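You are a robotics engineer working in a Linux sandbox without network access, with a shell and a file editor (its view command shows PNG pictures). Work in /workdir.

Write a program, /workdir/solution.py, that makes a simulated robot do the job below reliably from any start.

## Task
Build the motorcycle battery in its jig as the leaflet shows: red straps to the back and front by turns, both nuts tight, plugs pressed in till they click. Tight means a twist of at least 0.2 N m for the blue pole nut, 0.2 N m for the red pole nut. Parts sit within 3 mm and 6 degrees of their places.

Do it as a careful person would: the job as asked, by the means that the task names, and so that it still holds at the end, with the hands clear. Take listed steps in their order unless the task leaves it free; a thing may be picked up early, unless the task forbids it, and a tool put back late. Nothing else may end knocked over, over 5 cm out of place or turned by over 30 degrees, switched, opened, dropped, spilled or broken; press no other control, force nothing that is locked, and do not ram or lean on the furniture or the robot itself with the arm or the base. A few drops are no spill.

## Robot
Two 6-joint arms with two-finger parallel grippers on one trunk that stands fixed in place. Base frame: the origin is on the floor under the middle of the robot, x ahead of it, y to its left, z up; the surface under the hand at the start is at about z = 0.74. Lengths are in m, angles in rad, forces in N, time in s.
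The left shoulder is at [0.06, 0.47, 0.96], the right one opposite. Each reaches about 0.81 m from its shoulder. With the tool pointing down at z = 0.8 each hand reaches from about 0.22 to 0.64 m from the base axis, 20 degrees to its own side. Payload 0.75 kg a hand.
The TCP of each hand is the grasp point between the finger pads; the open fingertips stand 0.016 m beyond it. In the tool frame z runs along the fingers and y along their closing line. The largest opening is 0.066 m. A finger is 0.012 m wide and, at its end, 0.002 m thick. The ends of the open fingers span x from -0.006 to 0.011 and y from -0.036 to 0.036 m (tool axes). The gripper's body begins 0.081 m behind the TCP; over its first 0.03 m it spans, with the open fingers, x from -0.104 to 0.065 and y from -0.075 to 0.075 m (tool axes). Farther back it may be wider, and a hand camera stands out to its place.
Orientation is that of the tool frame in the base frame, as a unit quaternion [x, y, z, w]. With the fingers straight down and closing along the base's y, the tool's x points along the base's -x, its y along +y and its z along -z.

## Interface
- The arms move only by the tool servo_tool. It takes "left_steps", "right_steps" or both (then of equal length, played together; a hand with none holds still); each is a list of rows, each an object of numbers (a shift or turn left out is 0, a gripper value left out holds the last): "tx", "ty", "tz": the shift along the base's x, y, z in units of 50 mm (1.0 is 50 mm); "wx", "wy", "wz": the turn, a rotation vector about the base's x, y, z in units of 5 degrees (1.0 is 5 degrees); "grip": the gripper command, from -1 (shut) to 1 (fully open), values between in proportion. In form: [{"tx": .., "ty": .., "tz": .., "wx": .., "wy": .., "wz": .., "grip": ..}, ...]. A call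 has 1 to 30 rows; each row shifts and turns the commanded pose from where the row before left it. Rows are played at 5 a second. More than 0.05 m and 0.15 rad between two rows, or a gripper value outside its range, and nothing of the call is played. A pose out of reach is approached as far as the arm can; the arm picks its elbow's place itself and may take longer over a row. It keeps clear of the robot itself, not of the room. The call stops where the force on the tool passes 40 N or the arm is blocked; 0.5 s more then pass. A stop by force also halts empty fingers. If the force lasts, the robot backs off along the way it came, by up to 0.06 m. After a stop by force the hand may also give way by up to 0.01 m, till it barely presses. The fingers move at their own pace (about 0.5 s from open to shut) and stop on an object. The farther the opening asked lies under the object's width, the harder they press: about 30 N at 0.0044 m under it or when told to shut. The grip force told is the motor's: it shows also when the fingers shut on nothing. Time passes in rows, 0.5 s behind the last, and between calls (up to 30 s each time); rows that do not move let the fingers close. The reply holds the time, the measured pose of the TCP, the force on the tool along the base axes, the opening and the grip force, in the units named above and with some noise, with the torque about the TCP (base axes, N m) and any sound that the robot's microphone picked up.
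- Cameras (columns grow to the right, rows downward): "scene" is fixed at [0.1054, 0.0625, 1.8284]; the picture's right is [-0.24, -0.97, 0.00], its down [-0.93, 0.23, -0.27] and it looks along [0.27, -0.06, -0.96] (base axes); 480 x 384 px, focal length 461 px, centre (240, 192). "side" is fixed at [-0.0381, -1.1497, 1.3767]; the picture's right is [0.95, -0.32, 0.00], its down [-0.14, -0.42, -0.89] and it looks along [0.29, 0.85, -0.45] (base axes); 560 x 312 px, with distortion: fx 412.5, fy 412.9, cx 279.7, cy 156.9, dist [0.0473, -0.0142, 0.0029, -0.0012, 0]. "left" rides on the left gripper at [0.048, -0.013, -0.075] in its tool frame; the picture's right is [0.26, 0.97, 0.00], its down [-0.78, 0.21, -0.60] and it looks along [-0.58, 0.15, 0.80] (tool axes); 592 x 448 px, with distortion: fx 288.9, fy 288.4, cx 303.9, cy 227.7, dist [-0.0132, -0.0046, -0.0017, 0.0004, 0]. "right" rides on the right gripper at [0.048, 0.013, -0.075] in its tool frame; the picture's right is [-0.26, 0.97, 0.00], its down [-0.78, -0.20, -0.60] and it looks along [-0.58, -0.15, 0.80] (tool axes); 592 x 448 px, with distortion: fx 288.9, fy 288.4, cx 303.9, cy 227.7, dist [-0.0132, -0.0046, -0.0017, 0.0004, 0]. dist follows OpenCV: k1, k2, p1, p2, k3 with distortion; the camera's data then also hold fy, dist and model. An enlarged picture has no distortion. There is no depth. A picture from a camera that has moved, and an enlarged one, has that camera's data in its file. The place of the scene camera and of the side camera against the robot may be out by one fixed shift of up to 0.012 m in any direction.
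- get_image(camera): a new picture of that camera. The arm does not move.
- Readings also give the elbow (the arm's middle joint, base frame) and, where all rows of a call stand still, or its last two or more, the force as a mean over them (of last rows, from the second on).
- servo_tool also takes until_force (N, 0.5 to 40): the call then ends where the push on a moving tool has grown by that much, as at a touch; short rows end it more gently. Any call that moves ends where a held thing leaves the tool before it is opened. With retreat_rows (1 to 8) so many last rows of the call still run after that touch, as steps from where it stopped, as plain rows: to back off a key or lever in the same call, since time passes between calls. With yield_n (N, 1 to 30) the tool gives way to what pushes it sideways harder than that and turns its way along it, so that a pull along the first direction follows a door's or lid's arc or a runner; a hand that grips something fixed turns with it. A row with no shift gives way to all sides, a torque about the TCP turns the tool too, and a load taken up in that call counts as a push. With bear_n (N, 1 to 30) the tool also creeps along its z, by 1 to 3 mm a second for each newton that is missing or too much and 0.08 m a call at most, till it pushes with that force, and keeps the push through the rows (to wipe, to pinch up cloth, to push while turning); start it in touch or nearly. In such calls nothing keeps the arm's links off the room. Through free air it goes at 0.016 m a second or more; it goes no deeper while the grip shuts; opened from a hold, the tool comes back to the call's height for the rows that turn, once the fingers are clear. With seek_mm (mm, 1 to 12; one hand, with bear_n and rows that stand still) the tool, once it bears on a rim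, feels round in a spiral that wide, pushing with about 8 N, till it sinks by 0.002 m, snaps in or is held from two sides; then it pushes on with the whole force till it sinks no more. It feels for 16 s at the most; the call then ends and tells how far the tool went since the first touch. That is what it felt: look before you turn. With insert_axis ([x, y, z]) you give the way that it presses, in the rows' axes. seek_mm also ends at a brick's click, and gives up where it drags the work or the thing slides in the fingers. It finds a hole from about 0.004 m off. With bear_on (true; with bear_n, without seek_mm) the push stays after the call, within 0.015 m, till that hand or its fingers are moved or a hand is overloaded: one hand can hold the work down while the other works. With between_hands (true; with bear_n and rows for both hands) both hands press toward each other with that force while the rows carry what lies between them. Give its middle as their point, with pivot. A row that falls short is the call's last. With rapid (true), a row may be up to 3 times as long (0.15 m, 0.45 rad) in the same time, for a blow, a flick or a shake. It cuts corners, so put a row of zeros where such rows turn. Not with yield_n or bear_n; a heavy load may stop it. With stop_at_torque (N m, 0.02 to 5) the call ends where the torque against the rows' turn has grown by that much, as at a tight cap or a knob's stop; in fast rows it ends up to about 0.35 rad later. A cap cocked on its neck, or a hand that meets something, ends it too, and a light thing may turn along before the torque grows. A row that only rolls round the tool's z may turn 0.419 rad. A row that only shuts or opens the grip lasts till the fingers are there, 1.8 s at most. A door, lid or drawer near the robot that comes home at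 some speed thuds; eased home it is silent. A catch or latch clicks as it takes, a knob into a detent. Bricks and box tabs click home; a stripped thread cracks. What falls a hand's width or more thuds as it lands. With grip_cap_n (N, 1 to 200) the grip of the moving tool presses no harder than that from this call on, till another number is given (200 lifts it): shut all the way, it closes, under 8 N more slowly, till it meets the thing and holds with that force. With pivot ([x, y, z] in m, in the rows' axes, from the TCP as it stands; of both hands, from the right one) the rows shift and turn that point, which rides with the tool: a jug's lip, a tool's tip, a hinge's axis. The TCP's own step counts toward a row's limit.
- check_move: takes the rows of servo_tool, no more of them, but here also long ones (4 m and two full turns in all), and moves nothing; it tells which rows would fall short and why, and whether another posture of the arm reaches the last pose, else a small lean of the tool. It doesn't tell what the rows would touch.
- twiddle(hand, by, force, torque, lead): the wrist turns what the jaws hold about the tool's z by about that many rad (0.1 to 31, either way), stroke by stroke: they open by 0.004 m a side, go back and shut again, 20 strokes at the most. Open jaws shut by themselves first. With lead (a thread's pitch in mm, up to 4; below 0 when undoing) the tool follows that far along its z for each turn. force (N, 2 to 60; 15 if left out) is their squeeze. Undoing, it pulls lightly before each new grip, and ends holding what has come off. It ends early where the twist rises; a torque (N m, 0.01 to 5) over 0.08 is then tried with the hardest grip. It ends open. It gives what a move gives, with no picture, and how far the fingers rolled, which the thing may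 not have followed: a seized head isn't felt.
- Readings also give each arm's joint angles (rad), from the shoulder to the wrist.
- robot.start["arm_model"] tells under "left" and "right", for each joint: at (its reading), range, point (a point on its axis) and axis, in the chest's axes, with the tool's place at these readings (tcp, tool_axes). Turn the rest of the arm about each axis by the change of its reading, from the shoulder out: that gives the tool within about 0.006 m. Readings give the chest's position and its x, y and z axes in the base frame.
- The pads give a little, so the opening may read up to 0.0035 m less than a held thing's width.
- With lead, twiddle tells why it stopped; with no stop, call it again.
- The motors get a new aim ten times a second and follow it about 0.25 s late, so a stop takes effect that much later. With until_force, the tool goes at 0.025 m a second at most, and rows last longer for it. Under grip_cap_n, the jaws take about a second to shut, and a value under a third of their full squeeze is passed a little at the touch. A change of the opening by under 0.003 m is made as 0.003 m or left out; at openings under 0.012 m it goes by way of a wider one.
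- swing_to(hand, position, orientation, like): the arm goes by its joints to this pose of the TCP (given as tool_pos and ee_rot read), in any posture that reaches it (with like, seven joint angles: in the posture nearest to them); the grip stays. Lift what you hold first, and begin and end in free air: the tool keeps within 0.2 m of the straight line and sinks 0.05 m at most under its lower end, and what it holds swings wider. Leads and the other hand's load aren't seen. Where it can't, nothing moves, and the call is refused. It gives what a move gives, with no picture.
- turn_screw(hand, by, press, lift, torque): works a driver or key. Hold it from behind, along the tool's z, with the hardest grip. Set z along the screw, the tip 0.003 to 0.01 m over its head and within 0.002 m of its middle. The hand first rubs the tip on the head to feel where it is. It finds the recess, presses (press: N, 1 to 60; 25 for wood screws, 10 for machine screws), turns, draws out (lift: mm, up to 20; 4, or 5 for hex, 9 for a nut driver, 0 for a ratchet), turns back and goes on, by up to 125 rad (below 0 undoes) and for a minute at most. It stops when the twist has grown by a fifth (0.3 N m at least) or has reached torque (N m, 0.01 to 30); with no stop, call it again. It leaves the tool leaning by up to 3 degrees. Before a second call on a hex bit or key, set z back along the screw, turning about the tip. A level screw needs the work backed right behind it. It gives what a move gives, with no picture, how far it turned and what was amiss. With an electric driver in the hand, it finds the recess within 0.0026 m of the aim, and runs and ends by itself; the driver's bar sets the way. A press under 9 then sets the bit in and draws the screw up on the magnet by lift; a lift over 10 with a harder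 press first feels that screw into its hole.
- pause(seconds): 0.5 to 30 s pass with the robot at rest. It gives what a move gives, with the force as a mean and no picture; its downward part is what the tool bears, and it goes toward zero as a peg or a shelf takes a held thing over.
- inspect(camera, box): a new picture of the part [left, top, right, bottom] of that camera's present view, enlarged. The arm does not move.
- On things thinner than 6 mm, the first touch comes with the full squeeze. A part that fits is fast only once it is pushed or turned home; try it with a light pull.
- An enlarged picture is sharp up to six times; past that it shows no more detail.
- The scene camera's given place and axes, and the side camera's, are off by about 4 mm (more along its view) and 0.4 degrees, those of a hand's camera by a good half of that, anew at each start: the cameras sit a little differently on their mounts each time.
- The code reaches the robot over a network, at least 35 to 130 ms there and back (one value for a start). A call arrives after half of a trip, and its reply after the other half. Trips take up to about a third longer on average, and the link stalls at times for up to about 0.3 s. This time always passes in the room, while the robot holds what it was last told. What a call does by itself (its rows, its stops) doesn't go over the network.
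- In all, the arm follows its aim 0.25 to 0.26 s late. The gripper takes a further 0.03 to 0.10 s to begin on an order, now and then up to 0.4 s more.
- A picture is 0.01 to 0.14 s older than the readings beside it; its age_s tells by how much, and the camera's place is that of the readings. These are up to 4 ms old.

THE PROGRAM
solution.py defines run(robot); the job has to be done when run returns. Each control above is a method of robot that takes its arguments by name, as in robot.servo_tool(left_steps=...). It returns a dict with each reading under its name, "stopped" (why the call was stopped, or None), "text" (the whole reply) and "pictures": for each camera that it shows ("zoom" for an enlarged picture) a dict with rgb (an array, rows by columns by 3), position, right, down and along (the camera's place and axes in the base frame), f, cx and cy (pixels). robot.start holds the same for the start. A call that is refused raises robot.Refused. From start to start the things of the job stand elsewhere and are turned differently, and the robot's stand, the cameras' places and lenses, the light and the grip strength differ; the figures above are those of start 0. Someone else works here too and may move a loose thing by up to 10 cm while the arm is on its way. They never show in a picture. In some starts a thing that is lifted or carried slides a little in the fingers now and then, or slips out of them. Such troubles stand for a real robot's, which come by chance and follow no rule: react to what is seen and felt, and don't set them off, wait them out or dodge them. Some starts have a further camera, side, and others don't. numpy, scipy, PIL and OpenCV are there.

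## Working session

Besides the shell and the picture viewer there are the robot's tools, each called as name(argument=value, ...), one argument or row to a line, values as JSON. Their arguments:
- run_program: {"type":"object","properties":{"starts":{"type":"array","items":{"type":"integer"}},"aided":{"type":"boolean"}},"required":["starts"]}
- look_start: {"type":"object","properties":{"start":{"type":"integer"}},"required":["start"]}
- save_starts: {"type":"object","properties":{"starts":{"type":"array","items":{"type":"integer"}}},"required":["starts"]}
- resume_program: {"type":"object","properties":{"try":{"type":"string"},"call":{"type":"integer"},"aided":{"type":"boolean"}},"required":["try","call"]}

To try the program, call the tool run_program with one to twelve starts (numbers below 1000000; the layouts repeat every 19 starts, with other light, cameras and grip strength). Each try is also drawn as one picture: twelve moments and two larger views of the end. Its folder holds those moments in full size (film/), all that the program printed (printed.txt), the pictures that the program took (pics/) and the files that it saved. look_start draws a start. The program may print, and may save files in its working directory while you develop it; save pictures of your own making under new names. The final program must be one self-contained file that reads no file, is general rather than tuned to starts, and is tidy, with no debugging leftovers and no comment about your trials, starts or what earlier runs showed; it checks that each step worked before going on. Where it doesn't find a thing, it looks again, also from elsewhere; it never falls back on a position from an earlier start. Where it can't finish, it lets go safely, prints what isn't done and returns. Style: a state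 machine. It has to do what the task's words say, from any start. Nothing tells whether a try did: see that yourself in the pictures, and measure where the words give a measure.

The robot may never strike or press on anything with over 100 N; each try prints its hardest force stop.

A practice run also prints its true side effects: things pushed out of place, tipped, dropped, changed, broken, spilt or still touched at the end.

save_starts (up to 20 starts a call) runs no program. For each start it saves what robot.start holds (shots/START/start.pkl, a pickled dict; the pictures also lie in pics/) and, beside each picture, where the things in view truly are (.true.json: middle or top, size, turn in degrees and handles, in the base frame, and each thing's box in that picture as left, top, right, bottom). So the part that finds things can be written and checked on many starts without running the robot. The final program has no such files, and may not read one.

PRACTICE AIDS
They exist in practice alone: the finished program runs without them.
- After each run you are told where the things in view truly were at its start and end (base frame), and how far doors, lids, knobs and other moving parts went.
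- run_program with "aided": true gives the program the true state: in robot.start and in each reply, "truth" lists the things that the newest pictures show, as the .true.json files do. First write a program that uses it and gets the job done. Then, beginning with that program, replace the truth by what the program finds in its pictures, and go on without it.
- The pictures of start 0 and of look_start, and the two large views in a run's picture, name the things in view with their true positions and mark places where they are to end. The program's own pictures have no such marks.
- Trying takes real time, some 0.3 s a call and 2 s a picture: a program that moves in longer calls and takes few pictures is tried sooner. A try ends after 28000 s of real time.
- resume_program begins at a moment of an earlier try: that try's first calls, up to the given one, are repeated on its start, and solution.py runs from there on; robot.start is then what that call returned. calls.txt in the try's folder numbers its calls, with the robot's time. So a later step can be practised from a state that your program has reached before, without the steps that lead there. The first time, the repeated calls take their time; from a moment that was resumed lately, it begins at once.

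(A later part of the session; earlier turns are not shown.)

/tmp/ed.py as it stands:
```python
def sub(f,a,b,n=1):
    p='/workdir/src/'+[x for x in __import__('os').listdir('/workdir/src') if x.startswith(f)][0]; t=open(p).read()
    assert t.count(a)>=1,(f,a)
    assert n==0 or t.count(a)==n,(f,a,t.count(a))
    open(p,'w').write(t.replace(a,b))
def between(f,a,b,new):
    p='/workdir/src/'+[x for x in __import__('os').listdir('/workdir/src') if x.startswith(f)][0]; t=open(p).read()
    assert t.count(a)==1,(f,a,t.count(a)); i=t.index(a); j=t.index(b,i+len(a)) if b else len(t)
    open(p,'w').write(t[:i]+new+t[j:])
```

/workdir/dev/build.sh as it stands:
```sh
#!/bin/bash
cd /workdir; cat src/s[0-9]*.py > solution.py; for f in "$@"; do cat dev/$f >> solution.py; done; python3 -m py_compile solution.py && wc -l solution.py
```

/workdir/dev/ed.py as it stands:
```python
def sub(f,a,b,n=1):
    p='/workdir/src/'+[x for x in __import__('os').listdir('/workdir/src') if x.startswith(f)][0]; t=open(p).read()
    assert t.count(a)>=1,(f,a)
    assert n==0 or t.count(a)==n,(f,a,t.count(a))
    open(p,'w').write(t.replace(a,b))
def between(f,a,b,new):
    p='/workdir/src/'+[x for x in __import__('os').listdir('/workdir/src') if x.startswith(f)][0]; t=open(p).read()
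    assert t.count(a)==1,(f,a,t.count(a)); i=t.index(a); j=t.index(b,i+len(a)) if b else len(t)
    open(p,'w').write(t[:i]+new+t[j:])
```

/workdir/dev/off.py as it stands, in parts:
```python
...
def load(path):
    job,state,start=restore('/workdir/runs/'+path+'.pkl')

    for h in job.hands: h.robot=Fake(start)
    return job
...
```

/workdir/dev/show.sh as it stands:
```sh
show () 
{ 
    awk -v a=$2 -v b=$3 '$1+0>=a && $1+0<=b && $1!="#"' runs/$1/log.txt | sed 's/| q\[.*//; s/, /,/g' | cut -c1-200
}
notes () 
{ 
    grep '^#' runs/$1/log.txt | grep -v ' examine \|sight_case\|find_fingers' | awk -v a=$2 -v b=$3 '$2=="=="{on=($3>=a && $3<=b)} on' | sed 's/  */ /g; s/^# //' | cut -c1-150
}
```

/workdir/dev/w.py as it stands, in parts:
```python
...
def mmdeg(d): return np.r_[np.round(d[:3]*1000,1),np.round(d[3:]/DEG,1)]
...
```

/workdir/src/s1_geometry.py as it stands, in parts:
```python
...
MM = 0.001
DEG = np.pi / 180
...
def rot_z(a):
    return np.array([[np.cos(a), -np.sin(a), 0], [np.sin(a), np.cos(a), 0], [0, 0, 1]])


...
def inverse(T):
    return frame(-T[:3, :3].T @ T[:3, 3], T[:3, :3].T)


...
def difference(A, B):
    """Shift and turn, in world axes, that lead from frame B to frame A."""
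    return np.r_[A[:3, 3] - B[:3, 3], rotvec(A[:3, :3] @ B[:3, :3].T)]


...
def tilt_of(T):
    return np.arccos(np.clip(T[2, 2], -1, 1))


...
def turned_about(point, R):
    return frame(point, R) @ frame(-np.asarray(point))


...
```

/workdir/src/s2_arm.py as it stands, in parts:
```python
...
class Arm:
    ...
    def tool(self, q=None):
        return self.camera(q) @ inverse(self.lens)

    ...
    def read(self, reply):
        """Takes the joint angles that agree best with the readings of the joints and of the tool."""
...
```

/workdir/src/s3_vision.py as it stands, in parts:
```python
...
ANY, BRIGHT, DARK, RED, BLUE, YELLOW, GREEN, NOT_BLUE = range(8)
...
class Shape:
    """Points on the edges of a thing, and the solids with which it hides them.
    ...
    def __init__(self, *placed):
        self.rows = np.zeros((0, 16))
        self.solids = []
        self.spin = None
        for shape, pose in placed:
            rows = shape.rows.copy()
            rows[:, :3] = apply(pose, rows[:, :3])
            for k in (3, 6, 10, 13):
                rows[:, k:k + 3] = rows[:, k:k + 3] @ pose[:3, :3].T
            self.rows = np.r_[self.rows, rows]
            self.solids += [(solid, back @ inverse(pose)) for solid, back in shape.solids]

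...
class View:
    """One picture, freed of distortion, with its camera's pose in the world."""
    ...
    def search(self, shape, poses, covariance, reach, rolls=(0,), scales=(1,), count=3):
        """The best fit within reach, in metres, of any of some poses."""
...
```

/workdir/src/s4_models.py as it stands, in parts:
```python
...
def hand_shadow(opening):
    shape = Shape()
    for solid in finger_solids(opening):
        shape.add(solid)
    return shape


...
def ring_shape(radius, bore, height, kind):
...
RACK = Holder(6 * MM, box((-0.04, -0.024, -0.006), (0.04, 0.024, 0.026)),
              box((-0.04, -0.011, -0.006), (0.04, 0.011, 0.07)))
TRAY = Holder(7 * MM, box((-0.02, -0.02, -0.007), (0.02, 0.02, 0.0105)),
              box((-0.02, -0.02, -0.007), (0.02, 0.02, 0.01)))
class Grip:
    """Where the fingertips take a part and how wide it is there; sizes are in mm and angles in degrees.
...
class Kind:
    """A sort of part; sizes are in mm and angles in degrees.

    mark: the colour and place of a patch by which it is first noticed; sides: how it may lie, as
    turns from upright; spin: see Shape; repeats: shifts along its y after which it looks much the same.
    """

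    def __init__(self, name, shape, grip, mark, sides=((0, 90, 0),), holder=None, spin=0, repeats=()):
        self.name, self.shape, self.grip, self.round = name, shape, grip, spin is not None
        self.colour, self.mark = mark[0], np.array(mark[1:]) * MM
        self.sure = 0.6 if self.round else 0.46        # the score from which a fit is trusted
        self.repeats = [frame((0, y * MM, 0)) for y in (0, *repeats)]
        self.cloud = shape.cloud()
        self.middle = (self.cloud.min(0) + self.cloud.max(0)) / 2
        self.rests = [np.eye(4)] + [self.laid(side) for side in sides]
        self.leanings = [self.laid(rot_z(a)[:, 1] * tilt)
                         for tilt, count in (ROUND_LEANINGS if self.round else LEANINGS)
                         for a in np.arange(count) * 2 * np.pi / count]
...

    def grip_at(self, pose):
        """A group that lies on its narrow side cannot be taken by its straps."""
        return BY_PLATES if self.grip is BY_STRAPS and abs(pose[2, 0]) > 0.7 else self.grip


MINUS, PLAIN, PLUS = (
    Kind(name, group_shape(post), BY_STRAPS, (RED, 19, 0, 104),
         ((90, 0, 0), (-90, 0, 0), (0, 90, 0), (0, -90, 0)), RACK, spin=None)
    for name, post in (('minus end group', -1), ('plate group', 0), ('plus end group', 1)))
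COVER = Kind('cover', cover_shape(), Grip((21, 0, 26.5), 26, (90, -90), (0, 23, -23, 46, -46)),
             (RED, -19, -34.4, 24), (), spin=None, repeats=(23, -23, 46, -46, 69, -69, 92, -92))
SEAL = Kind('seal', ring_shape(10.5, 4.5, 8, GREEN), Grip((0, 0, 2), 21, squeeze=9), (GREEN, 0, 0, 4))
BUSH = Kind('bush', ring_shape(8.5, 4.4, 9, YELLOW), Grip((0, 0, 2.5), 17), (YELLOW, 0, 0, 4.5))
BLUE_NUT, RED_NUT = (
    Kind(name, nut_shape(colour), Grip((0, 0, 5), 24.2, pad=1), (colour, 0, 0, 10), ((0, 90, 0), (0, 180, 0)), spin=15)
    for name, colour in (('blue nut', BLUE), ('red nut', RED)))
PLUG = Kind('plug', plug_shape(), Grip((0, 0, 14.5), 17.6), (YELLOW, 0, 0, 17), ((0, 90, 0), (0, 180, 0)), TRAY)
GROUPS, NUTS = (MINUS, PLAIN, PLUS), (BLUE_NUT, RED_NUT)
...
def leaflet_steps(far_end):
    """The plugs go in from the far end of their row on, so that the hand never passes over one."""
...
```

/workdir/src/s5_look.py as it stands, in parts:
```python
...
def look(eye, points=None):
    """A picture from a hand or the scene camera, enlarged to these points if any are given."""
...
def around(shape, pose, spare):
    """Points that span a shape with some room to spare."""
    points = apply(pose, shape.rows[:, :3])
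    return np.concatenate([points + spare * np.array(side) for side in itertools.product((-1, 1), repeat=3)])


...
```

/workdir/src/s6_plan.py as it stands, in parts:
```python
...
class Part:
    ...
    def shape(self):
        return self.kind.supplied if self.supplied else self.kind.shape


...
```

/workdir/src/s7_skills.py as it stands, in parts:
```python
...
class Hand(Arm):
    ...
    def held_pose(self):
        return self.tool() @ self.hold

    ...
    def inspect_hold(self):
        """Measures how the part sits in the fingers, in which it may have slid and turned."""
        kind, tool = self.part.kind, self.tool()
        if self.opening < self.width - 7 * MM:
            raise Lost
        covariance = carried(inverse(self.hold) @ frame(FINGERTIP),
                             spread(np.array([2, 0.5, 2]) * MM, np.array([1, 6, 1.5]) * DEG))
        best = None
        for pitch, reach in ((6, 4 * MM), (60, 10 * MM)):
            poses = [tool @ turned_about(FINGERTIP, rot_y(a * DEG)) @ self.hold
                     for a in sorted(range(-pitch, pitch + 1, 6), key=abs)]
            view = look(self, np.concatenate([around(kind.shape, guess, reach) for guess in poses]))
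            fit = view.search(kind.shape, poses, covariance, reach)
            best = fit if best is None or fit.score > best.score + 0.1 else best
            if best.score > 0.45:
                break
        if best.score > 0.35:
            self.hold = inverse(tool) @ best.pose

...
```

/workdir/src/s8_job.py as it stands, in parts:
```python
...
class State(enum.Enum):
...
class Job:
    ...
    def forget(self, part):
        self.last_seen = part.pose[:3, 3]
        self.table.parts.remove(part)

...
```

```bash
cd /workdir; for k in seal bush plug cover "plate group" "end group" nut; do echo "== $k"; grep -h "^# [0-9]* check .*$k" runs/03[3468]_*/log.txt | sed -E 's/.* ([01]\.[0-9][0-9]) (-?[0-9]+) \[.*/\1/' | sort -n | tr '\n' ' '; echo; done
```

```text
== seal
0.13 0.16 0.65 0.67 0.70 0.71 0.71 0.71 0.72 0.73 0.73 0.73 0.73 0.74 0.74 0.74 0.74 0.74 0.75 0.75 0.75 0.75 0.75 0.76 0.76 0.76 0.76 0.77 0.77 0.79 0.79 0.79 0.79 0.79 0.79 0.79 0.80 0.80 0.81 0.81 0.81 0.81 0.81 0.82 0.82 0.82 0.82 0.83 0.84 0.86 
== bush
0.27 0.42 0.46 0.47 0.47 0.63 0.64 0.64 0.66 0.66 0.66 0.69 0.69 0.69 0.69 0.70 0.70 0.70 0.70 0.71 0.71 0.71 0.71 0.71 0.72 0.72 0.72 0.73 0.74 0.74 0.75 0.75 0.75 0.76 0.76 0.77 0.77 0.77 0.77 0.77 0.78 0.79 0.79 0.80 0.80 0.80 0.81 0.81 0.81 0.81 0.84 0.85 
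== plug
0.56 0.56 0.59 0.59 0.60 0.60 0.60 0.61 0.61 0.61 0.61 0.61 0.62 0.63 0.63 0.64 0.64 0.64 0.65 0.65 0.65 0.65 0.65 0.65 0.66 0.66 0.66 0.67 0.67 0.67 0.68 0.68 0.68 0.69 0.69 0.69 0.69 0.69 0.69 0.69 0.70 0.70 0.70 0.70 0.70 0.70 0.70 0.70 0.70 0.70 0.70 0.71 0.71 0.71 0.71 0.71 0.71 0.71 0.71 0.71 0.72 0.72 0.72 0.72 0.72 0.72 0.73 0.73 0.73 0.73 0.73 0.73 0.73 0.74 0.74 0.74 0.74 0.74 0.74 0.75 0.75 0.75 0.75 0.75 0.75 0.75 0.76 0.76 0.76 0.76 0.76 0.76 0.76 0.76 0.77 0.77 0.77 0.77 0.77 0.77 0.77 0.77 0.77 0.77 0.78 0.78 0.78 0.78 0.78 0.78 0.78 0.79 0.79 0.79 0.79 0.79 0.80 0.80 0.80 0.80 0.81 0.81 0.81 0.81 0.81 0.81 0.82 0.82 0.82 0.83 0.83 0.83 0.83 0.83 0.83 0.84 0.85 0.88 
== cover
0.28 0.59 0.68 0.69 0.71 0.74 0.75 0.75 0.76 0.79 0.80 0.80 0.80 0.81 0.81 0.82 0.83 0.83 0.84 0.84 0.84 0.85 0.89 0.90 0.90 0.91 0.92 0.92 0.94 0.95 
== plate group
0.12 0.44 0.49 0.49 0.49 0.49 0.51 0.51 0.51 0.52 0.52 0.52 0.52 0.53 0.53 0.53 0.53 0.54 0.54 0.54 0.54 0.54 0.54 0.55 0.55 0.55 0.55 0.56 0.56 0.56 0.56 0.56 0.56 0.57 0.57 0.57 0.57 0.57 0.57 0.57 0.58 0.58 0.58 0.58 0.58 0.58 0.59 0.59 0.59 0.60 0.60 0.60 0.60 0.60 0.61 0.61 0.61 0.61 0.61 0.61 0.61 0.61 0.61 0.62 0.62 0.62 0.62 0.63 0.63 0.63 0.63 0.63 0.64 0.64 0.64 0.64 0.64 0.64 0.65 0.65 0.65 0.66 0.67 0.67 0.68 0.68 0.68 0.68 0.69 0.69 0.69 0.69 0.70 0.70 0.71 0.71 0.71 0.72 0.72 0.72 0.73 0.73 0.74 0.74 0.75 0.75 0.75 0.76 0.76 0.76 0.76 0.77 0.77 0.78 0.78 0.79 0.79 0.79 0.81 0.81 0.81 0.82 0.86 
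== end group
0.53 0.59 0.60 0.60 0.61 0.61 0.61 0.61 0.61 0.62 0.63 0.63 0.63 0.63 0.63 0.64 0.64 0.64 0.64 0.65 0.65 0.66 0.66 0.67 0.67 0.68 0.68 0.69 0.69 0.69 0.69 0.69 0.69 0.70 0.70 0.70 0.70 0.70 0.70 0.70 0.70 0.71 0.71 0.71 0.71 0.71 0.71 0.71 0.72 0.72 0.72 0.73 0.73 0.73 0.73 0.74 0.75 0.75 0.75 0.75 0.76 0.77 
== nut
0.00 0.00 0.72 0.73 0.76 0.77 0.77 0.78 0.79 0.79 0.79 0.80 0.80 0.81 0.81 0.81 0.81 0.82 0.82 0.83 0.85 0.85 0.85 0.87 0.88 0.88 0.88 0.89 0.89 0.89 0.90 0.90 0.90 0.91 0.92 0.92 0.92 0.93 0.93 0.93 0.93 0.93 0.93 0.93 0.93 0.94 0.94 0.94 0.94 0.96 
```

View /workdir/pics/s.png

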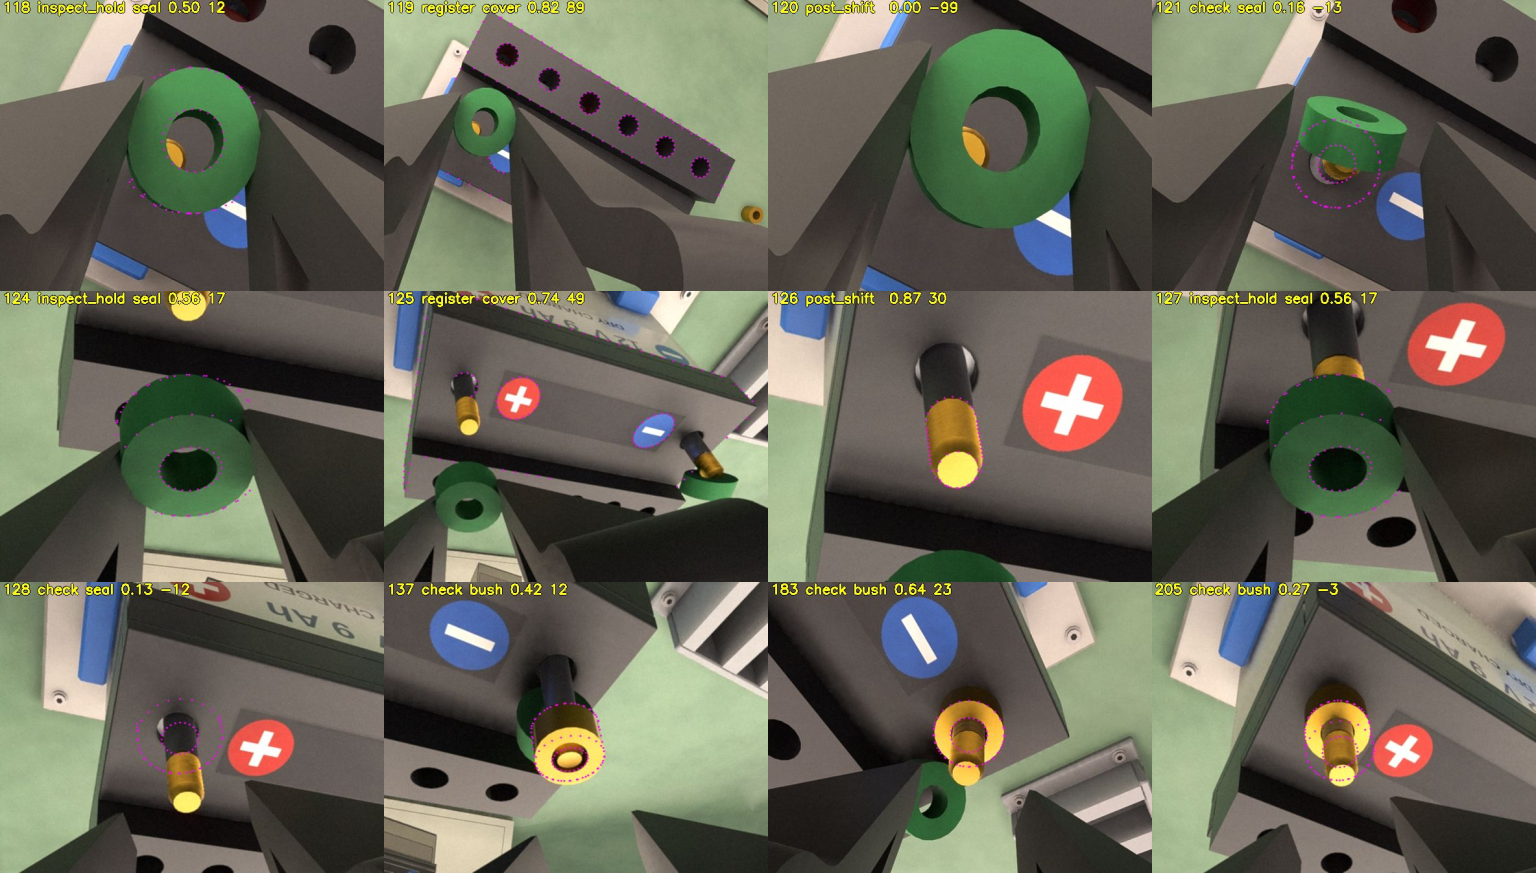

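```bash
cd /workdir; for k in seal bush ; do echo "== $k"; grep -H "^# [0-9]* check .*$k" runs/0[23]*/log.txt | awk '$6<0.6' | sed 's/  */ /g; s/runs.//; s/.log.txt//' | cut -c1-170; done; echo; grep -H "^# [0-9]* check " runs/03[3-8]*/log.txt | grep "plate group 0.[0-3]\|cover 0.[0-3]\|plug 0.[0-4]" | sed 's/  */ /g; s/runs.//; s/.log.txt//' | cut -c1-170; echo; for k in seal bush; do echo == $k; cat runs/03[3468]_*/log.txt | awk -v k=$k '$2=="=="{on=($4=="FIT" && $5==k)} on && $2=="tap"{t=$0} on && $2=="push_home"{print t, $3}' | sed -E 's/# tap \[ *([-0-9.]+) +([-0-9.]+) +([-0-9.]+) *\].* ([-0-9.]+)$/\3\/\4/' | sort -n | tr '\n' ' '; echo; done
```

```text
== seal
038_start79:# 121 check seal 0.16 -13 [-0.7 -0.2 0.1 -0. -0.1 0. ] true [0.445, 0.099, 0.891] tilt 66 off [ 0. -9. -22.]
038_start79:# 128 check seal 0.13 -12 [-0.7 -0.3 -3. 0.2 -0.2 0. ] true [0.445, 0.099, 0.891] tilt 66 off [ -0. -123. -24.]
== bush
031_start8:# 464 check bush 0.31 0 [-0.1 -0. -0.5 -0. -0. 0. ] true [0.539, 0.198, 0.878] tilt 0 off [ 3. -127. -0.]
032_start29:# 215 check bush 0.28 -1 [-0.1 0.8 -2.3 0.1 0.3 0. ] true [0.39, 0.083, 0.87] tilt 0 off [ 2. -3. 6.]
032_start36:# 205 check bush 0.21 -6 [ 0.5 0.2 -2.4 -0.5 0.2 0. ] true [0.44, 0.198, 0.87] tilt 0 off [0. 3. 5.]
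038_start79:# 205 check bush 0.27 -3 [-0.2 0.1 0.1 -0.5 0.2 0. ] true [0.441, -0.017, 0.87] tilt 0 off [ 5. -7. 9.]

034_start47:# 123 check plate group 0.12 -7 [-0.1 0.4 0.8 0.8 0.1 0.2] true [0.459, 0.101, 0.806] tilt 0 off [ 4. -31. -1.]
034_start49:# 132 check cover 0.28 -3 [ 1. -0.2 15.1 -0.6 2.6 -0.6] true [0.462, 0.089, 0.882] tilt 26 off [ 3. -58. -8.]

== seal
10.5/-0.3 12.2/-1.7 12.7/-2.1 13./-1.1 13./-2.0 13.5/-0.2 13.5/-1.1 13.6/-0.9 13.6/-1.4 13.7/-0.3 13.7/-0.7 13.8/0.1 14./-1.1 14.1/-0.0 14.1/-0.1 14.2/-2.8 14.3/-1.2 14.3/-1.5 14.3/-1.8 14.3/0.8 14.5/-0.7 14.5/-0.9 14.5/0.0 14.5/12.9 14.6/-0.4 14.7/-0.9 14.7/-2.3 14.8/-0.9 14.8/12.7 14.9/-0.1 14.9/-1.2 14.9/13.2 15.1/-0.7 15.2/-1.5 15.3/-0.2 15.3/-0.4 15.4/-0.3 15.7/-1.5 15.7/0.2 17.2/-1.3 17.6/0.2 18.5/0.1 18.5/1.6 18.8/-1.3 21.6/1.5 22.4/-1.8 22.6/-0.4 22.8/-0.7 22.9/-0.8 22.9/-1.3 
== bush
3.9/-0.1 5.6/0.2 5.7/0.1 5.9/-0.2 5.9/0.2 5.9/1.9 6./-0.2 6./-0.4 6.1/0.0 6.1/0.0 6.1/0.4 6.1/0.6 6.2/-0.2 6.2/0.1 6.2/0.3 6.2/1.2 6.2/1.2 6.2/8.9 6.3/-0.1 6.4/-0.2 6.4/-0.7 6.4/0.2 6.5/6.3 6.6/-0.4 6.6/0.7 6.9/2.1 7./-0.4 7./0.4 7./0.5 7.1/-0.0 7.1/-0.2 7.2/0.1 7.2/0.1 7.2/0.7 7.5/0.4 7.7/-4.0 8./6.5 8.1/-0.0 8.1/-0.5 8.2/0.2 8.6/-0.3 8.6/0.9 9.1/0.2 9.4/1.3 9.6/1.3 10.1/9.3 10.2/0.8 10.3/8.5 11.1/8.6 11.5/7.0 11.8/-0.7 12.4/0.1 
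```

```bash
cd /workdir; python3 dev/sum.py 032_start29 032_start36 031_start8 | grep -i "start\|seal\|bush" | cut -c1-220; cat dev/off.py; cat dev/lib.py | head -30; echo; for k in seal bush plug; do echo == $k; cat runs/03[3468]_*/log.txt | awk -v k=$k '$2=="=="{if(on)print n; on=($4=="FIT" && $5==k); n=0} on && $2=="tap"{n++}' | sort -n | uniq -c | tr '\n' ';'; echo; done; grep -h "grip_ca=9 " runs/03[3468]_*/log.txt | sed -E 's/.* o([0-9.]+) .*/\1/' | sort -n | uniq -c | tr '\n' ';'
```

```text
031_start8
exec(open('/workdir/dev/w.py').read().replace('# ---- dev only','exec(open("/workdir/dev/lib.py").read())'))
def load(path):
    job,state,start=restore('/workdir/runs/'+path+'.pkl')

    for h in job.hands: h.robot=Fake(start)
    return job
View.search=_search
def cks(run,a=0,b=9999): return [run+'/'+os.path.basename(f)[:-4] for f in sorted(glob.glob(f'/workdir/runs/{run}/ck*.pkl')) if a<=int(f[-8:-4])<=b]
def pic_view(job,run,name):
    p=json.load(open(f'/workdir/runs/{run}/pics/{name}.json')); p['rgb']=cv2.imread(f'/workdir/runs/{run}/pics/{name}.png')[...,::-1].copy()
    arm=job.hands['right' in name]; q=arm.solve(told_pose(p)@inverse(arm.mount)); v=View(p,arm.camera(q))
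    v.blockers=[(hand_shadow(MAX_OPENING),arm.tool(q),1.2*MM)]; return v
def fix_holders(T):
    T.pockets=[(TRAY if h.height==TRAY.height else RACK,f) for h,f in T.pockets]
"""dev: loads the sources into this namespace"""
import glob,pickle,json,sys,time,os
for _f in sorted(glob.glob('/workdir/src/s[0-9]*.py')): exec(compile(open(_f).read(),_f,'exec'))
np.set_printoptions(precision=4,suppress=True,linewidth=200)
class Fake:
    def __init__(s,start): s.start=start
def start_of(n): return pickle.load(open(f'/workdir/shots/{n}/start.pkl','rb'))
def draw(view,shape,pose,im=None,colour=(255,0,255),k=1):
    if im is None:
        im=np.uint8(view.image*255)
        if k!=1: im=cv2.resize(im,None,fx=k,fy=k,interpolation=cv2.INTER_CUBIC)
    rows=shape.rows[view.showing(shape,pose)]
    for p in view.pixels(apply(pose,rows[:,:3])): cv2.circle(im,tuple(np.int32(np.round(((p+.5)*k-.5)*16))),16,colour,-1,cv2.LINE_AA,4)
    return im
def sheet(tiles,n,path):
    H=max(t.shape[0] for t in tiles); W=max(t.shape[1] for t in tiles)
    tiles=[np.pad(t,((0,H-t.shape[0]),(0,W-t.shape[1]),(0,0))) for t in tiles]
    while len(tiles)%n: tiles.append(tiles[0]*0)
    cv2.imwrite(path,np.vstack([np.hstack(tiles[i:i+n]) for i in range(0,len(tiles),n)])[...,::-1])
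def refine(build,p,free,items,reaches=(6,4,3,2,2),sig=0.003,quiet=False):
    "items: [view,pose,expected,covariance]; poses are updated in place"
    p=dict(p); p0=dict(p)
    for reach in reaches:
        sh=build(p); Hs=np.eye(len(free))/sig**2; gs=Hs@np.array([p0[k]-p[k] for k in free]); keep=[]; tot=[]
        alts=[build({**p,k:p[k]+1e-5}) for k in free]
        for it in items:
            v,T,T0,C=it[:4]; ok=v.showing(sh,T); E=sh.rows[ok]
            if len(E)<10: keep.append(None); continue
            u,n=v.normals(E,T); d,w=v.match(u,n,E[:,9].astype(int),reach); J=v.jacobian(E,T,n)
            Jp=np.array([((a.rows[ok,:3]-E[:,:3])*J[:,:3]).sum(1)/1e-5 for a in alts]).T

== seal
     44 1;      6 2;
== bush
      2 0;     51 1;      1 2;
== plug
      2 0;    135 1;      1 2;      1 4;      1 5;
      1 7.5;      2 16.9;      6 17.0;      2 17.1;      7 17.2;     11 17.3;      6 17.4;      1 17.5;      2 17.6;      3 17.7;      1 17.8;      1 18.0;      3 18.1;      3 18.2;      1 18.3;      2 18.4;      1 19.1;      1 20.4;Traceback (most recent call last):
  File "/workdir/dev/sum.py", line 18, in <module>
    elif w[1]=='move' and ev: m=re.search(r'(True|False) tilt (\d+)',l); ev.append('>%s:%s%s%s%s'%(n,m[2],'e'*('ends' in l),'w'*('wide' in l),'' if m[1]=='True' else 'r'))
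                                                                                                     ~^^^
TypeError: 'NoneType' object is not subscriptable
```

```bash
cd /workdir; source dev/show.sh; for r in 032_start29 032_start36 031_start8; do echo == $r; grep "^#" runs/$r/log.txt | grep "SKIP\|check seal\|check bush\|DROP seal\|DROP bush\|SETBACK" | sed 's/  */ /g' | cut -c1-130 | grep -B2 -A1 "SKIP\|check" | tail -22; done
```

```text
== 032_start29
# SETBACK the part slipped from the fingers
# SETBACK the part slipped from the fingers
# 167 check seal 0.79 49 [ 0.8 1.1 0.5 0.1 -0.2 0. ] true [0.391, 0.198, 0.87] tilt 0 off [ 2. -4. -0.]
# SETBACK no way to move the part
# SETBACK no way to move the part
# SETBACK no way to move the part
# SKIP
# DROP bush [-0.095 -0.014 0.104]
# SETBACK the part slipped from the fingers
# 196 check bush 0.73 43 [-0.2 0.3 0.3 0.7 -0.7 0. ] true [0.39, 0.198, 0.878] tilt 0 off [ 4. -4. 0.]
# DROP bush [-0.101 -0.204 0.031]
# SETBACK the part slipped from the fingers
# 215 check bush 0.28 -1 [-0.1 0.8 -2.3 0.1 0.3 0. ] true [0.39, 0.083, 0.87] tilt 0 off [ 2. -3. 6.]
# SETBACK the part is not where it was
== 032_start36
# SETBACK the part slipped from the fingers
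# SETBACK the part slipped from the fingers
# 189 check seal 0.72 42 [ 0.1 0.7 0.5 0.2 0.4 -0. ] true [0.439, 0.199, 0.87] tilt 0 off [ 1. 3. -0.]
# SETBACK the part slipped from the fingers
# 199 check seal 0.63 24 [-0.4 0.5 -0.3 0.1 -0.1 -0. ] true [0.44, 0.084, 0.87] tilt 0 off [-0. 3. -1.]
# 205 check bush 0.21 -6 [ 0.5 0.2 -2.4 -0.5 0.2 0. ] true [0.44, 0.198, 0.87] tilt 0 off [0. 3. 5.]
# 212 check bush 0.84 52 [ 0.2 1.4 2.5 -0.5 -0.2 0. ] true [0.44, 0.083, 0.878] tilt 0 off [1. 4. 2.]
# SETBACK the part slipped from the fingers
== 031_start8
# SETBACK the part slipped from the fingers
# SETBACK the part slipped from the fingers
# 432 check seal 0.76 33 [-0.3 -0.2 -0.2 0.1 -0.3 0. ] true [0.54, 0.198, 0.87] tilt 180 off [ 2. -12. -1.]
# SETBACK the part has slid too far in the fingers
# 442 check seal 0.78 48 [-0.1 0.5 1. 0. -0.3 -0. ] true [0.54, 0.084, 0.87] tilt 0 off [ 2. -13. -0.]
# DROP bush [0.094 0.059 0.008]
# SETBACK the part slipped from the fingers
# 459 check bush 0.68 38 [-0.8 0.2 -0.1 -0.6 -0.5 0. ] true [0.539, 0.198, 0.878] tilt 0 off [ 2. -13. -0.]
# SETBACK the part slipped from the fingers over its seat
# 464 check bush 0.31 0 [-0.1 -0. -0.5 -0. -0. 0. ] true [0.539, 0.198, 0.878] tilt 0 off [ 3. -127. -0.]
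# SETBACK the part slipped from the fingers
```

```bash
cd /workdir; cat > dev/oval.py <<'EOF'
exec(open('/workdir/dev/off.py').read())
def view_of(r):
    v=View.__new__(View); v.focal,v.centre,v.camera=r['focal'],r['centre'],r['camera']; v.image=cv2.imdecode(r['jpg'],1).astype(np.float32)/255
    v.size=np.array(v.image.shape[1::-1]); v.known_slopes={}; v.blockers=[(hand_shadow(r['opening']),r['tool'],1.2*MM)]; return v
def oval(a,b,c,d,ang):
    s=ring_shape(10.5,4.5,8,GREEN); s.spin=0
    R=rot_z(ang); p=s.rows[:,:3]@R; inner=np.hypot(p[:,0],p[:,1])<6*MM
    p=p*np.where(inner[:,None],(c,d,1),(a,b,1)); s.rows[:,:3]=p@R.T; return s
if __name__=='__main__':
  recs=[]
  for d in sorted(glob.glob('/workdir/runs/03[68]_*')):
    recs+=[(d[-12:],r) for r in pickle.load(open(d+'/data.pkl','rb'))['rec'] if 'inspect_hold seal' in r['tag']]
  print(len(recs))
  for ps in [(1,1,1,1),(.95,1.02,.95,1.02),(.92,1,.92,1),(.92,1.03,.92,1.03),(.92,1.06,.92,1.06),(.89,1.03,.89,1.03),(.89,1.06,.89,1.06),(.86,1.06,.86,1.06),(.92,1.03,1,1),(.92,1.03,.85,1.08)]:
    S=[]
    for n,r in recs[::2]:
        v=view_of(r); e=r['expected']; d=(inverse(e)@r['tool'])[:3,1]
        S.append(v.search(oval(*ps,np.arctan2(d[1],d[0])),[e],r['covariance'],4*MM).score)
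    print(ps,np.round([np.min(S),np.median(S),np.mean(S)],2),flush=True)
EOF
python3 dev/oval.py
```

```text
41
(1, 1, 1, 1) [0.41 0.54 0.56]
(0.95, 1.02, 0.95, 1.02) [0.62 0.74 0.74]
(0.92, 1, 0.92, 1) [0.62 0.86 0.84]
(0.92, 1.03, 0.92, 1.03) [0.56 0.9  0.86]
(0.92, 1.06, 0.92, 1.06) [0.5  0.87 0.83]
(0.89, 1.03, 0.89, 1.03) [0.46 0.86 0.84]
(0.89, 1.06, 0.89, 1.06) [0.42 0.8  0.77]
(0.86, 1.06, 0.86, 1.06) [0.44 0.69 0.65]
(0.92, 1.03, 1, 1) [0.62 0.76 0.74]
(0.92, 1.03, 0.85, 1.08) [0.51 0.79 0.76]
```

```bash
cd /workdir; grep "^#" runs/032_start36/log.txt | sed 's/  */ /g' | awk '/189 check seal/{on=1} /205 check bush/{print; on=0} on' | cut -c1-150; head -c 1500 runs/032_start36/printed.txt; cat runs/032_start36/result.txt 2>/dev/null | head; ls runs/032_start36 | grep -v "^f[0-9]\|^ck"
```

```text
# 189 check seal 0.72 42 [ 0.1 0.7 0.5 0.2 0.4 -0. ] true [0.439, 0.199, 0.87] tilt 0 off [ 1. 3. -0.]
# == 433 CHOOSE seal on the plus post 1113s cpu 219 329MB
# move left lean 29 cost 2.0 True tilt 0 [ 0.297 -0.1503 0.7395] [0.4408 0.0857 0.8648]
# == 433 PICK seal on the plus post 1115s cpu 220 329MB
# 190 pick seal 0.96 66 [ 0.7 2.8 -0.6 0.1 0. -0. ] true [0.298, -0.152, 0.744] tilt 0 off [-0. 4. -1.]
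# 191 pick seal 0.96 66 [ 0.7 2.8 -0.6 0.3 -0. -0. ] true [0.298, -0.152, 0.744] tilt 0 off [-0. 4. -1.]
# reach_down True [ 0.2 -1.3 0.6]
# == 444 FIT seal on the plus post 1126s cpu 220 329MB
# raised Lost()
# == 445 LOST seal on the plus post 1129s cpu 220 329MB
# SETBACK the part slipped from the fingers
# lost f192 [-0.064 -0.144 0.01 ] tilt 90
# == 448 SURVEY seal on the plus post 1131s cpu 220 329MB
# 193 scan seal 0.72 25 [ 6.5 7.4 -8.1 -11.8 -11.3 0.5] true [0.439, 0.199, 0.87] tilt 0 off [-0. 1. 0.]
# missing {}
# == 450 CHOOSE seal on the plus post 1134s cpu 222 329MB
# move left lean 10 cost 0.8 True tilt 2 [0.4384 0.1999 0.8662] [0.4408 0.0857 0.8648]
# == 450 PICK seal on the plus post 1136s cpu 224 329MB
# 194 pick seal 0.81 37 [ 0.6 2.2 -0.4 0. -0.2 -0. ] true [0.439, 0.199, 0.87] tilt 0 off [ 0. 3. -0.]
# 195 pick seal 0.93 46 [ 1. 2.2 -0.8 1. -1.9 -0. ] true [0.439, 0.199, 0.87] tilt 0 off [ 0. 3. -1.]
# reach_down True [-0.3 -1.2 -1.9]
# == 460 FIT seal on the plus post 1146s cpu 224 329MB
# 196 inspect_hold seal 0.83 34 [ 1. 0.7 -0.7 0.2 -0.5 -0. ] true [0.44, 0.081, 0.928] tilt 1 off [ 1. 4. -1.]
# 197 register cover 0.76 45 [-1. 0.1 0.6 -0.1 0.2 -0.2] true [0.459, 0.14, 0.86] tilt 0 off [-0. 3. -1.]
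# 198 post_shift 0.90 31 [0.6 0.9 0. 0. 0. 0. ] 
# tap [-0.1 0.1 13.7] aim [0. 0.] entry 26.5
# push_home -0.2 False
# == 470 CHECK seal on the plus post 1165s cpu 224 329MB
# 199 check seal 0.63 24 [-0.4 0.5 -0.3 0.1 -0.1 -0. ] true [0.44, 0.084, 0.87] tilt 0 off [-0. 3. -1.]
# == 471 CHOOSE bush on the minus post 1166s cpu 224 329MB
# move left lean 25 cost 1.5 True tilt 0 [ 0.4438 -0.05 0.7394] [0.4409 0.2007 0.8728]
# == 471 PICK bush on the minus post 1169s cpu 227 329MB
# 200 pick bush 0.94 63 [ 1.2 -1.9 -0.7 -0. 0. 0. ] true [0.446, -0.056, 0.744] tilt 0 off [-1. 4. -1.]
# 201 pick bush 0.94 64 [ 1.3 -2. -1. -0.1 0.1 0. ] true [0.446, -0.056, 0.744] tilt 0 off [-1. 4. -1.]
# reach_down True [-0.7 0. -1.7]
# == 484 FIT bush on the minus post 1182s cpu 227 329MB
# 202 inspect_hold bush 0.93 42 [ 0.3 0.2 0.3 0.3 -0.4 -0. ] true [0.438, 0.198, 0.93] tilt 1 off [ 1. 3. -1.]
# 203 register cover 0.86 123 [-0.6 0. 0.2 0. 0.2 -0.2] true [0.459, 0.14, 0.86] tilt 0 off [ 0. 3. -1.]
# 204 post_shift 0.89 31 [-0.6 0.3 0. 0. 0. 0. ] 
# tap [-0.3 -0.7 8.3] aim [0. 0.] entry 18.5
# push_home -3.6 False
# == 496 CHECK bush on the minus post 1199s cpu 228 329MB
# 205 check bush 0.21 -6 [ 0.5 0.2 -2.4 -0.5 0.2 0. ] true [0.44, 0.198, 0.87] tilt 0 off [0. 3. 5.]
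The battery is built.
{'FIND_FIXTURES': 1, 'CALIBRATE': 1, 'SURVEY': 11, 'CHOOSE': 37, 'PICK': 35, 'FIT': 22, 'CHECK': 19, 'LOST': 8, 'SET_DOWN': 9, 'TIGHTEN': 2, 'FINISH': 1} 2348 s
calls.txt
data.pkl
film
film.png
log.txt
pics
printed.txt
solution.py
```

```bash
cd /workdir; python3 - <<'EOF'
import sys; sys.path.insert(0,'/workdir/dev')
from ed import sub
sub('s3',"self.solids += [(solid, back @ inverse(pose)) for solid, back in shape.solids]","self.solids += [(solid, back @ np.linalg.inv(pose)) for solid, back in shape.solids]")
sub('s4','''    turns from upright; spin: see Shape; repeats: shifts along its y after which it looks much the same.
    """

    def __init__(self, name, shape, grip, mark, sides=((0, 90, 0),), holder=None, spin=0, repeats=()):
        self.name, self.shape, self.grip, self.round = name, shape, grip, spin is not None
''','''    turns from upright; spin: see Shape; repeats: shifts along its y after which it looks much the same;
    gives: the share of its width by which the fingers squash it.
    """

    def __init__(self, name, shape, grip, mark, sides=((0, 90, 0),), holder=None, spin=0, repeats=(), gives=0.0):
        self.name, self.shape, self.grip, self.round, self.gives = name, shape, grip, spin is not None, gives
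''')
sub('s4','''    def grip_at(self, pose):''','''    def squashed(self, direction):
        """Its shape between fingers that close along a direction in its own axes."""
        if not self.gives:
            return self.shape
        strain = self.gives * (np.eye(3) - 4 * np.outer(direction, direction)) / 3
        shape = Shape((self.shape, turned_about(self.middle, np.eye(3) + strain)))
        shape.spin = self.shape.spin
        return shape

    def grip_at(self, pose):''')
sub('s4',"Grip((0, 0, 2), 21, squeeze=9), (GREEN, 0, 0, 4))","Grip((0, 0, 2), 21, squeeze=9), (GREEN, 0, 0, 4), gives=0.08)")
sub('s7','''        kind, tool = self.part.kind, self.tool()
        if self.opening''','''        shape, tool = self.part.kind.squashed(self.hold[1, :3]), self.tool()
        if self.opening''')
sub('s7','''            view = look(self, np.concatenate([around(kind.shape, guess, reach) for guess in poses]))
            fit = view.search(kind.shape, poses, covariance, reach)
''','''            view = look(self, np.concatenate([around(shape, guess, reach) for guess in poses]))
            fit = view.search(shape, poses, covariance, reach)
''')
EOF
cat > dev/oval2.py <<'EOF'
exec(open('/workdir/dev/oval.py').read().split("if __name__")[0])
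recs=[]
for d in sorted(glob.glob('/workdir/runs/03[468]_*')):
    recs+=[(d[-12:],r) for r in pickle.load(open(d+'/data.pkl','rb'))['rec'] if 'inspect_hold seal' in r['tag']]
for g in (0.06,0.07,0.08,0.09):
    SEAL.gives=g; S=[]; D=[]
    for n,r in recs:
        v=view_of(r); e=r['expected']; d=(inverse(e)@r['tool'])[:3,1]
        f=v.search(SEAL.squashed(d),[e],r['covariance'],4*MM); S.append(f.score); D.append(r['tool'][:3,:3].T@(f.pose-r['pose'])[:3,3]*1000)
        if g==0.08 and (f.score<0.7 or 'start79' in n): print(n,r['tag'],round(f.score,2),r['opening'],mmdeg(difference(f.pose,r['pose'])))
    print(g,np.round([np.min(S),np.median(S),np.mean(S)],2),np.mean(D,0),np.std(D,0),flush=True)
EOF
python3 dev/oval2.py; for k in seal bush; do grep -h "^# [0-9]* check $k 0.[6-9]" runs/03[3468]_*/log.txt | sed -E 's/.*[0-9] \[ *([-0-9.]+) +([-0-9.]+) +([-0-9.]+) .*true.*/\3/' | sort -n | tr '\n' ' '; echo; done
```

```text
0.06 [0.65 0.8  0.79] [-0.3246  0.0993  0.775 ] [0.2142 0.3299 0.3757]
0.07 [0.57 0.83 0.83] [-0.3483  0.1041  0.8398] [0.2415 0.3619 0.4321]
/038_start79 118 inspect_hold seal 0.50 12 0.81 0.0178 [ 0.4 -0.2 -1.1  0.2 -0.7  0. ]
/038_start79 124 inspect_hold seal 0.56 17 0.84 0.017 [ 0.7 -0.1 -0.7 -0.3  0.4 -0. ]
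/038_start79 127 inspect_hold seal 0.56 17 0.94 0.017 [ 0.5 -0.1 -0.5 -0.3  1.   0. ]
/038_start82 089 inspect_hold seal 0.92 44 0.51 0.0204 [-0.3  0.4  0.4  0.8  0.7  0. ]
0.08 [0.51 0.84 0.85] [-0.3145  0.105   0.7955] [0.2598 0.3677 0.4729]
0.09 [0.47 0.83 0.83] [-0.2177  0.1038  0.6421] [0.281  0.3552 0.5174]
-0.9 -0.6 -0.6 -0.6 -0.6 -0.6 -0.5 -0.4 -0.4 -0.4 -0.4 -0.3 -0.2 -0.2 -0.2 -0.1 -0.1 -0.1 -0.1 -0.1 -0.1 -0.1 -0. -0. -0. 0. 0.1 0.1 0.1 0.1 0.1 0.2 0.2 0.2 0.3 0.3 0.3 0.3 0.3 0.4 0.4 0.5 0.5 0.7 0.7 1.2 14.3 14.4 
-5.3 -0.9 -0.5 -0.5 -0.3 -0.2 -0.1 -0.1 -0.1 -0. -0. 0.1 0.1 0.1 0.2 0.2 0.2 0.3 0.4 0.4 0.4 0.4 0.4 0.4 0.5 0.5 0.5 0.5 0.6 0.7 0.7 0.8 0.8 0.9 0.9 0.9 0.9 1. 1.1 1.1 1.2 1.3 1.7 1.7 1.8 2.1 2.5 
```

```bash
cd /workdir; python3 - <<'EOF'
import sys; sys.path.insert(0,'/workdir/dev')
from ed import sub, between
sub('s4',"gives: the share of its width by which the fingers squash it.","gives: its share, beside the pads', in the way that the fingers sink in.")
sub('s4','''    def squashed(self, direction):
        """Its shape between fingers that close along a direction in its own axes."""''','''    def squashed(self, direction, sunk):
        """Its shape between fingers that have sunk in by a share of its width, along a direction in its own axes."""''')
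sub('s4',"strain = self.gives * (np.eye(3)","strain = self.gives * sunk * (np.eye(3)")
sub('s4',"gives=0.08)","gives=0.45)")
sub('s7','''        shape, tool = self.part.kind.squashed(self.hold[1, :3]), self.tool()
        if self.opening < self.width - 7 * MM:
            raise Lost
''','''        if self.opening < self.width - 7 * MM:
            raise Lost
        shape, tool = self.part.kind.squashed(self.hold[1, :3], 1 - self.opening / self.width), self.tool()
''')
sub('s7','''        A nut only sinks a little, which is told against a tap on the rim of its post.
''','''        A nut only sinks a little, which is told against a tap on the rim of its post. A part that
        is held back soon after it seems in may have tipped in the fingers instead.
''')
sub('s7','''            if reached[2] < inside:
                return True
''','''            if reached[2] < inside:
                if reached[2] > inside - 4 * MM:
                    self.inspect_hold()
                return tilt_of(self.held_pose()) < 12 * DEG
''')
sub('s8','''        if fit.score < 0.75 * part.kind.sure and not self.felt_home:
''','''        certain = self.felt_home and step.kind not in (SEAL, BUSH)      # a ring that tips over feels home too
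        if fit.score < 0.75 * part.kind.sure and not certain:
''')
sub('s8','''        if hand.clicked if step.kind is PLUG else self.felt_home or height < (8 if step.kind in GROUPS else 2.5) * MM:
''','''        allowed = 8 * MM if step.kind in GROUPS else 4.5 * MM if self.felt_home else 2.5 * MM
        if hand.clicked if step.kind is PLUG else certain or height < allowed:
''')
EOF
awk 'length>120 {print FILENAME": "FNR}' src/*.py; sed -i 's/SEAL.squashed(d)/SEAL.squashed(d,1-r["opening"]\/0.021)/; s/for g in (0.06,0.07,0.08,0.09)/for g in (0.4,0.45,0.5)/; s/g==0.08/g==0.45/' dev/oval2.py; python3 dev/oval2.py; cat dev/r57.py; ls runs/038_start79/ck03* runs/038_start79/ck04*; grep -h "^# tap" runs/038*/log.txt | grep "entry 9.5" | cut -c1-60 | tr '\n' ' '
```

```text
0.4 [0.63 0.84 0.83] [-0.3419  0.1007  0.8219] [0.2331 0.3623 0.4278]
/036_start57 136 inspect_hold seal 0.50 13 0.68 0.018 [ 0.6 -0.1 -0.6  0.3  0.7  0. ]
/036_start57 143 inspect_hold seal 0.44 9 0.69 0.0182 [ 0.7  0.3 -1.  -0.4  0.2 -0. ]
/038_start79 118 inspect_hold seal 0.50 12 0.79 0.0178 [ 0.4 -0.2 -1.2  0.1 -0.5  0. ]
/038_start79 124 inspect_hold seal 0.56 17 0.83 0.017 [ 0.5 -0.1 -0.5 -0.4  0.6 -0. ]
/038_start79 127 inspect_hold seal 0.56 17 0.92 0.017 [ 0.4 -0.1 -0.4 -0.3  1.1  0. ]
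0.45 [0.68 0.84 0.85] [-0.3111  0.1009  0.7807] [0.2551 0.3642 0.4754]
0.5 [0.7  0.84 0.83] [-0.242   0.1024  0.6716] [0.27   0.3546 0.4966]
RESUME='/workdir/runs/036_start57/ck0592.pkl'
_restore=restore
def restore(path):
    job,state,start=_restore(path); T=job.table
    T.pockets=[(TRAY if h.height==TRAY.height else RACK,f) for h,f in T.pockets]; job.setbacks=2
    return job,state,start
STOP=lambda job,state: job.steps[0].kind is PLUG
runs/038_start79/ck0307.pkl
runs/038_start79/ck0320.pkl
runs/038_start79/ck0331.pkl
runs/038_start79/ck0344.pkl
runs/038_start79/ck0359.pkl
runs/038_start79/ck0370.pkl
runs/038_start79/ck0389.pkl
runs/038_start79/ck0402.pkl
runs/038_start79/ck0422.pkl
runs/038_start79/ck0434.pkl
runs/038_start79/ck0454.pkl
# tap [-2.5  0.6 10.7] aim [ 3.5 -2. ] entry 9.5 # tap [-3.4  1.4 10.3] aim [0. 0.] entry 9.5 # tap [-0.2  0.5  7.6] aim [0. 0.] entry 9.5 # tap [-1.1  0.1 10.4] aim [ 3.5 -2. ] entry 9.5 # tap [-0.3  0.1  7.1] aim [0. 0.] entry 9.5 # tap [ 0.5 -0.7 10.4] aim [3.9 1. ] entry 9.5 # tap [-0.  -1.4 10.6] aim [0. 0.] entry 9.5 # tap [0.1 0.2 7.8] aim [-0.5  1. ] entry 9.5 # tap [ 0.6 -1.6 10.2] aim [3.5 2. ] entry 9.5 # tap [0.2 1.1 7.5] aim [0. 0.] entry 9.5 # tap [0.8 1.  9.9] aim [-3.5  2. ] entry 9.5 # tap [0.4 0.8 7.4] aim [0. 0.] entry 9.5 # tap [1.2 0.4 9.8] aim [-2.8  2.8] entry 9.5 # tap [-0.4 -0.2  6.9] aim [0. 0.] entry 9.5 # tap [-0.5 -0.2 10.2] aim [ 3.9 -1. ] entry 9.5 # tap [-0.   0.   7.5] aim [0. 0.] entry 9.5 # tap [1.9 0.9 9.9] aim [ 3.9 -1. ] entry 9.5 # tap [ 0.9 -0.3  7.1] aim [0. 0.] entry 9.5 # tap [-1.7 -2.4 10.5] aim [-3.5  2. ] entry 9.5 # tap [-0.6 -0.9  7.7] aim [0. 0.] entry 9.5 # tap [ 0.5 -0.6 10.5] aim [-3.5  2. ] entry 9.5 # tap [-1.4 -0.6  7.9] aim [0. 0.] entry 9.5 # tap [-1.6  1.2 10.1] aim [-4. -0.]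 entry 9.5 # tap [-0.1 -0.2  7.6] aim [0. 0.] entry 9.5 # tap [ 0.3 -0.9 10.3] aim [-3.5  2. ] entry 9.5 # tap [ 0.2 -0.7  7.7] aim [0. 0.] entry 9.5 # tap [-0.3  0.1 10.1] aim [ 2.8 -2.8] entry 9.5 # tap [-1.6  0.7 10.5] aim [0. 0.] entry 9.5 # tap [-0.   0.1  7.5] aim [0.5 0. ] entry 9.5 # tap [-1.  -1.9 10.2] aim [-3.5  2. ] entry 9.5 # tap [0.2 2.7 9.7] aim [0. 0.] entry 9.5 # tap [0.4 0.8 7.4] aim [0. 0.] entry 9.5 # tap [-0.9  1.7 10.2] aim [-2.8  2.8] entry 9.5 # tap [0.3 0.4 7.1] aim [0. 0.] entry 9.5 # tap [ 0.5 -0.8 10.5] aim [1.1 3.9] entry 9.5 # tap [ 0.4 -0.5  8.1] aim [0. 0.] entry 9.5 
```

```bash
cd /workdir; python3 - <<'EOF'
import sys; sys.path.insert(0,'/workdir/dev')
from ed import sub, between
sub('s4',"GROUPS, NUTS = (MINUS, PLAIN, PLUS), (BLUE_NUT, RED_NUT)","GROUPS, RINGS, NUTS = (MINUS, PLAIN, PLUS), (SEAL, BUSH), (BLUE_NUT, RED_NUT)")
sub('s4',"KINDS = GROUPS + NUTS + (COVER, SEAL, BUSH, PLUG)","KINDS = GROUPS + NUTS + (COVER, *RINGS, PLUG)")
sub('s8',"NUTS + (SEAL, BUSH)","RINGS + NUTS")
sub('s8',"step.kind not in (SEAL, BUSH)      # a ring","step.kind not in RINGS     # a ring")
sub('s7',"of its post. A part that","of its post. A ring that")
sub('s7',"if reached[2] > inside - 4 * MM:","if step.kind in RINGS and reached[2] > inside - 4 * MM:")
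EOF
cat > dev/r79.py <<'EOF'
RESUME='/workdir/runs/038_start79/ck0422.pkl'
_restore=restore
def restore(path):
    job,state,start=_restore(path); T=job.table
    T.pockets=[(TRAY if h.height==TRAY.height else RACK,f) for h,f in T.pockets]
    job.steps=[s for s in leaflet_steps(-1) if s.kind is SEAL]+job.steps
    for p in [p for p in T.parts if p.kind is SEAL]: job.forget(p)
    return job,State.SURVEY,start
STOP=lambda job,state: job.steps[0].kind is BLUE_NUT
EOF
dev/build.sh w.py r79.py; sed -n 420,426p runs/038_start79/calls.txt | cut -c1-150
```

```text
2444 solution.py
420 749.7 s servo_tool
421 751.3 s servo_tool
422 751.3 s inspect
423 753.7 s servo_tool
424 754.5 s servo_tool
425 758.2 s servo_tool
426 760.4 s servo_tool
```

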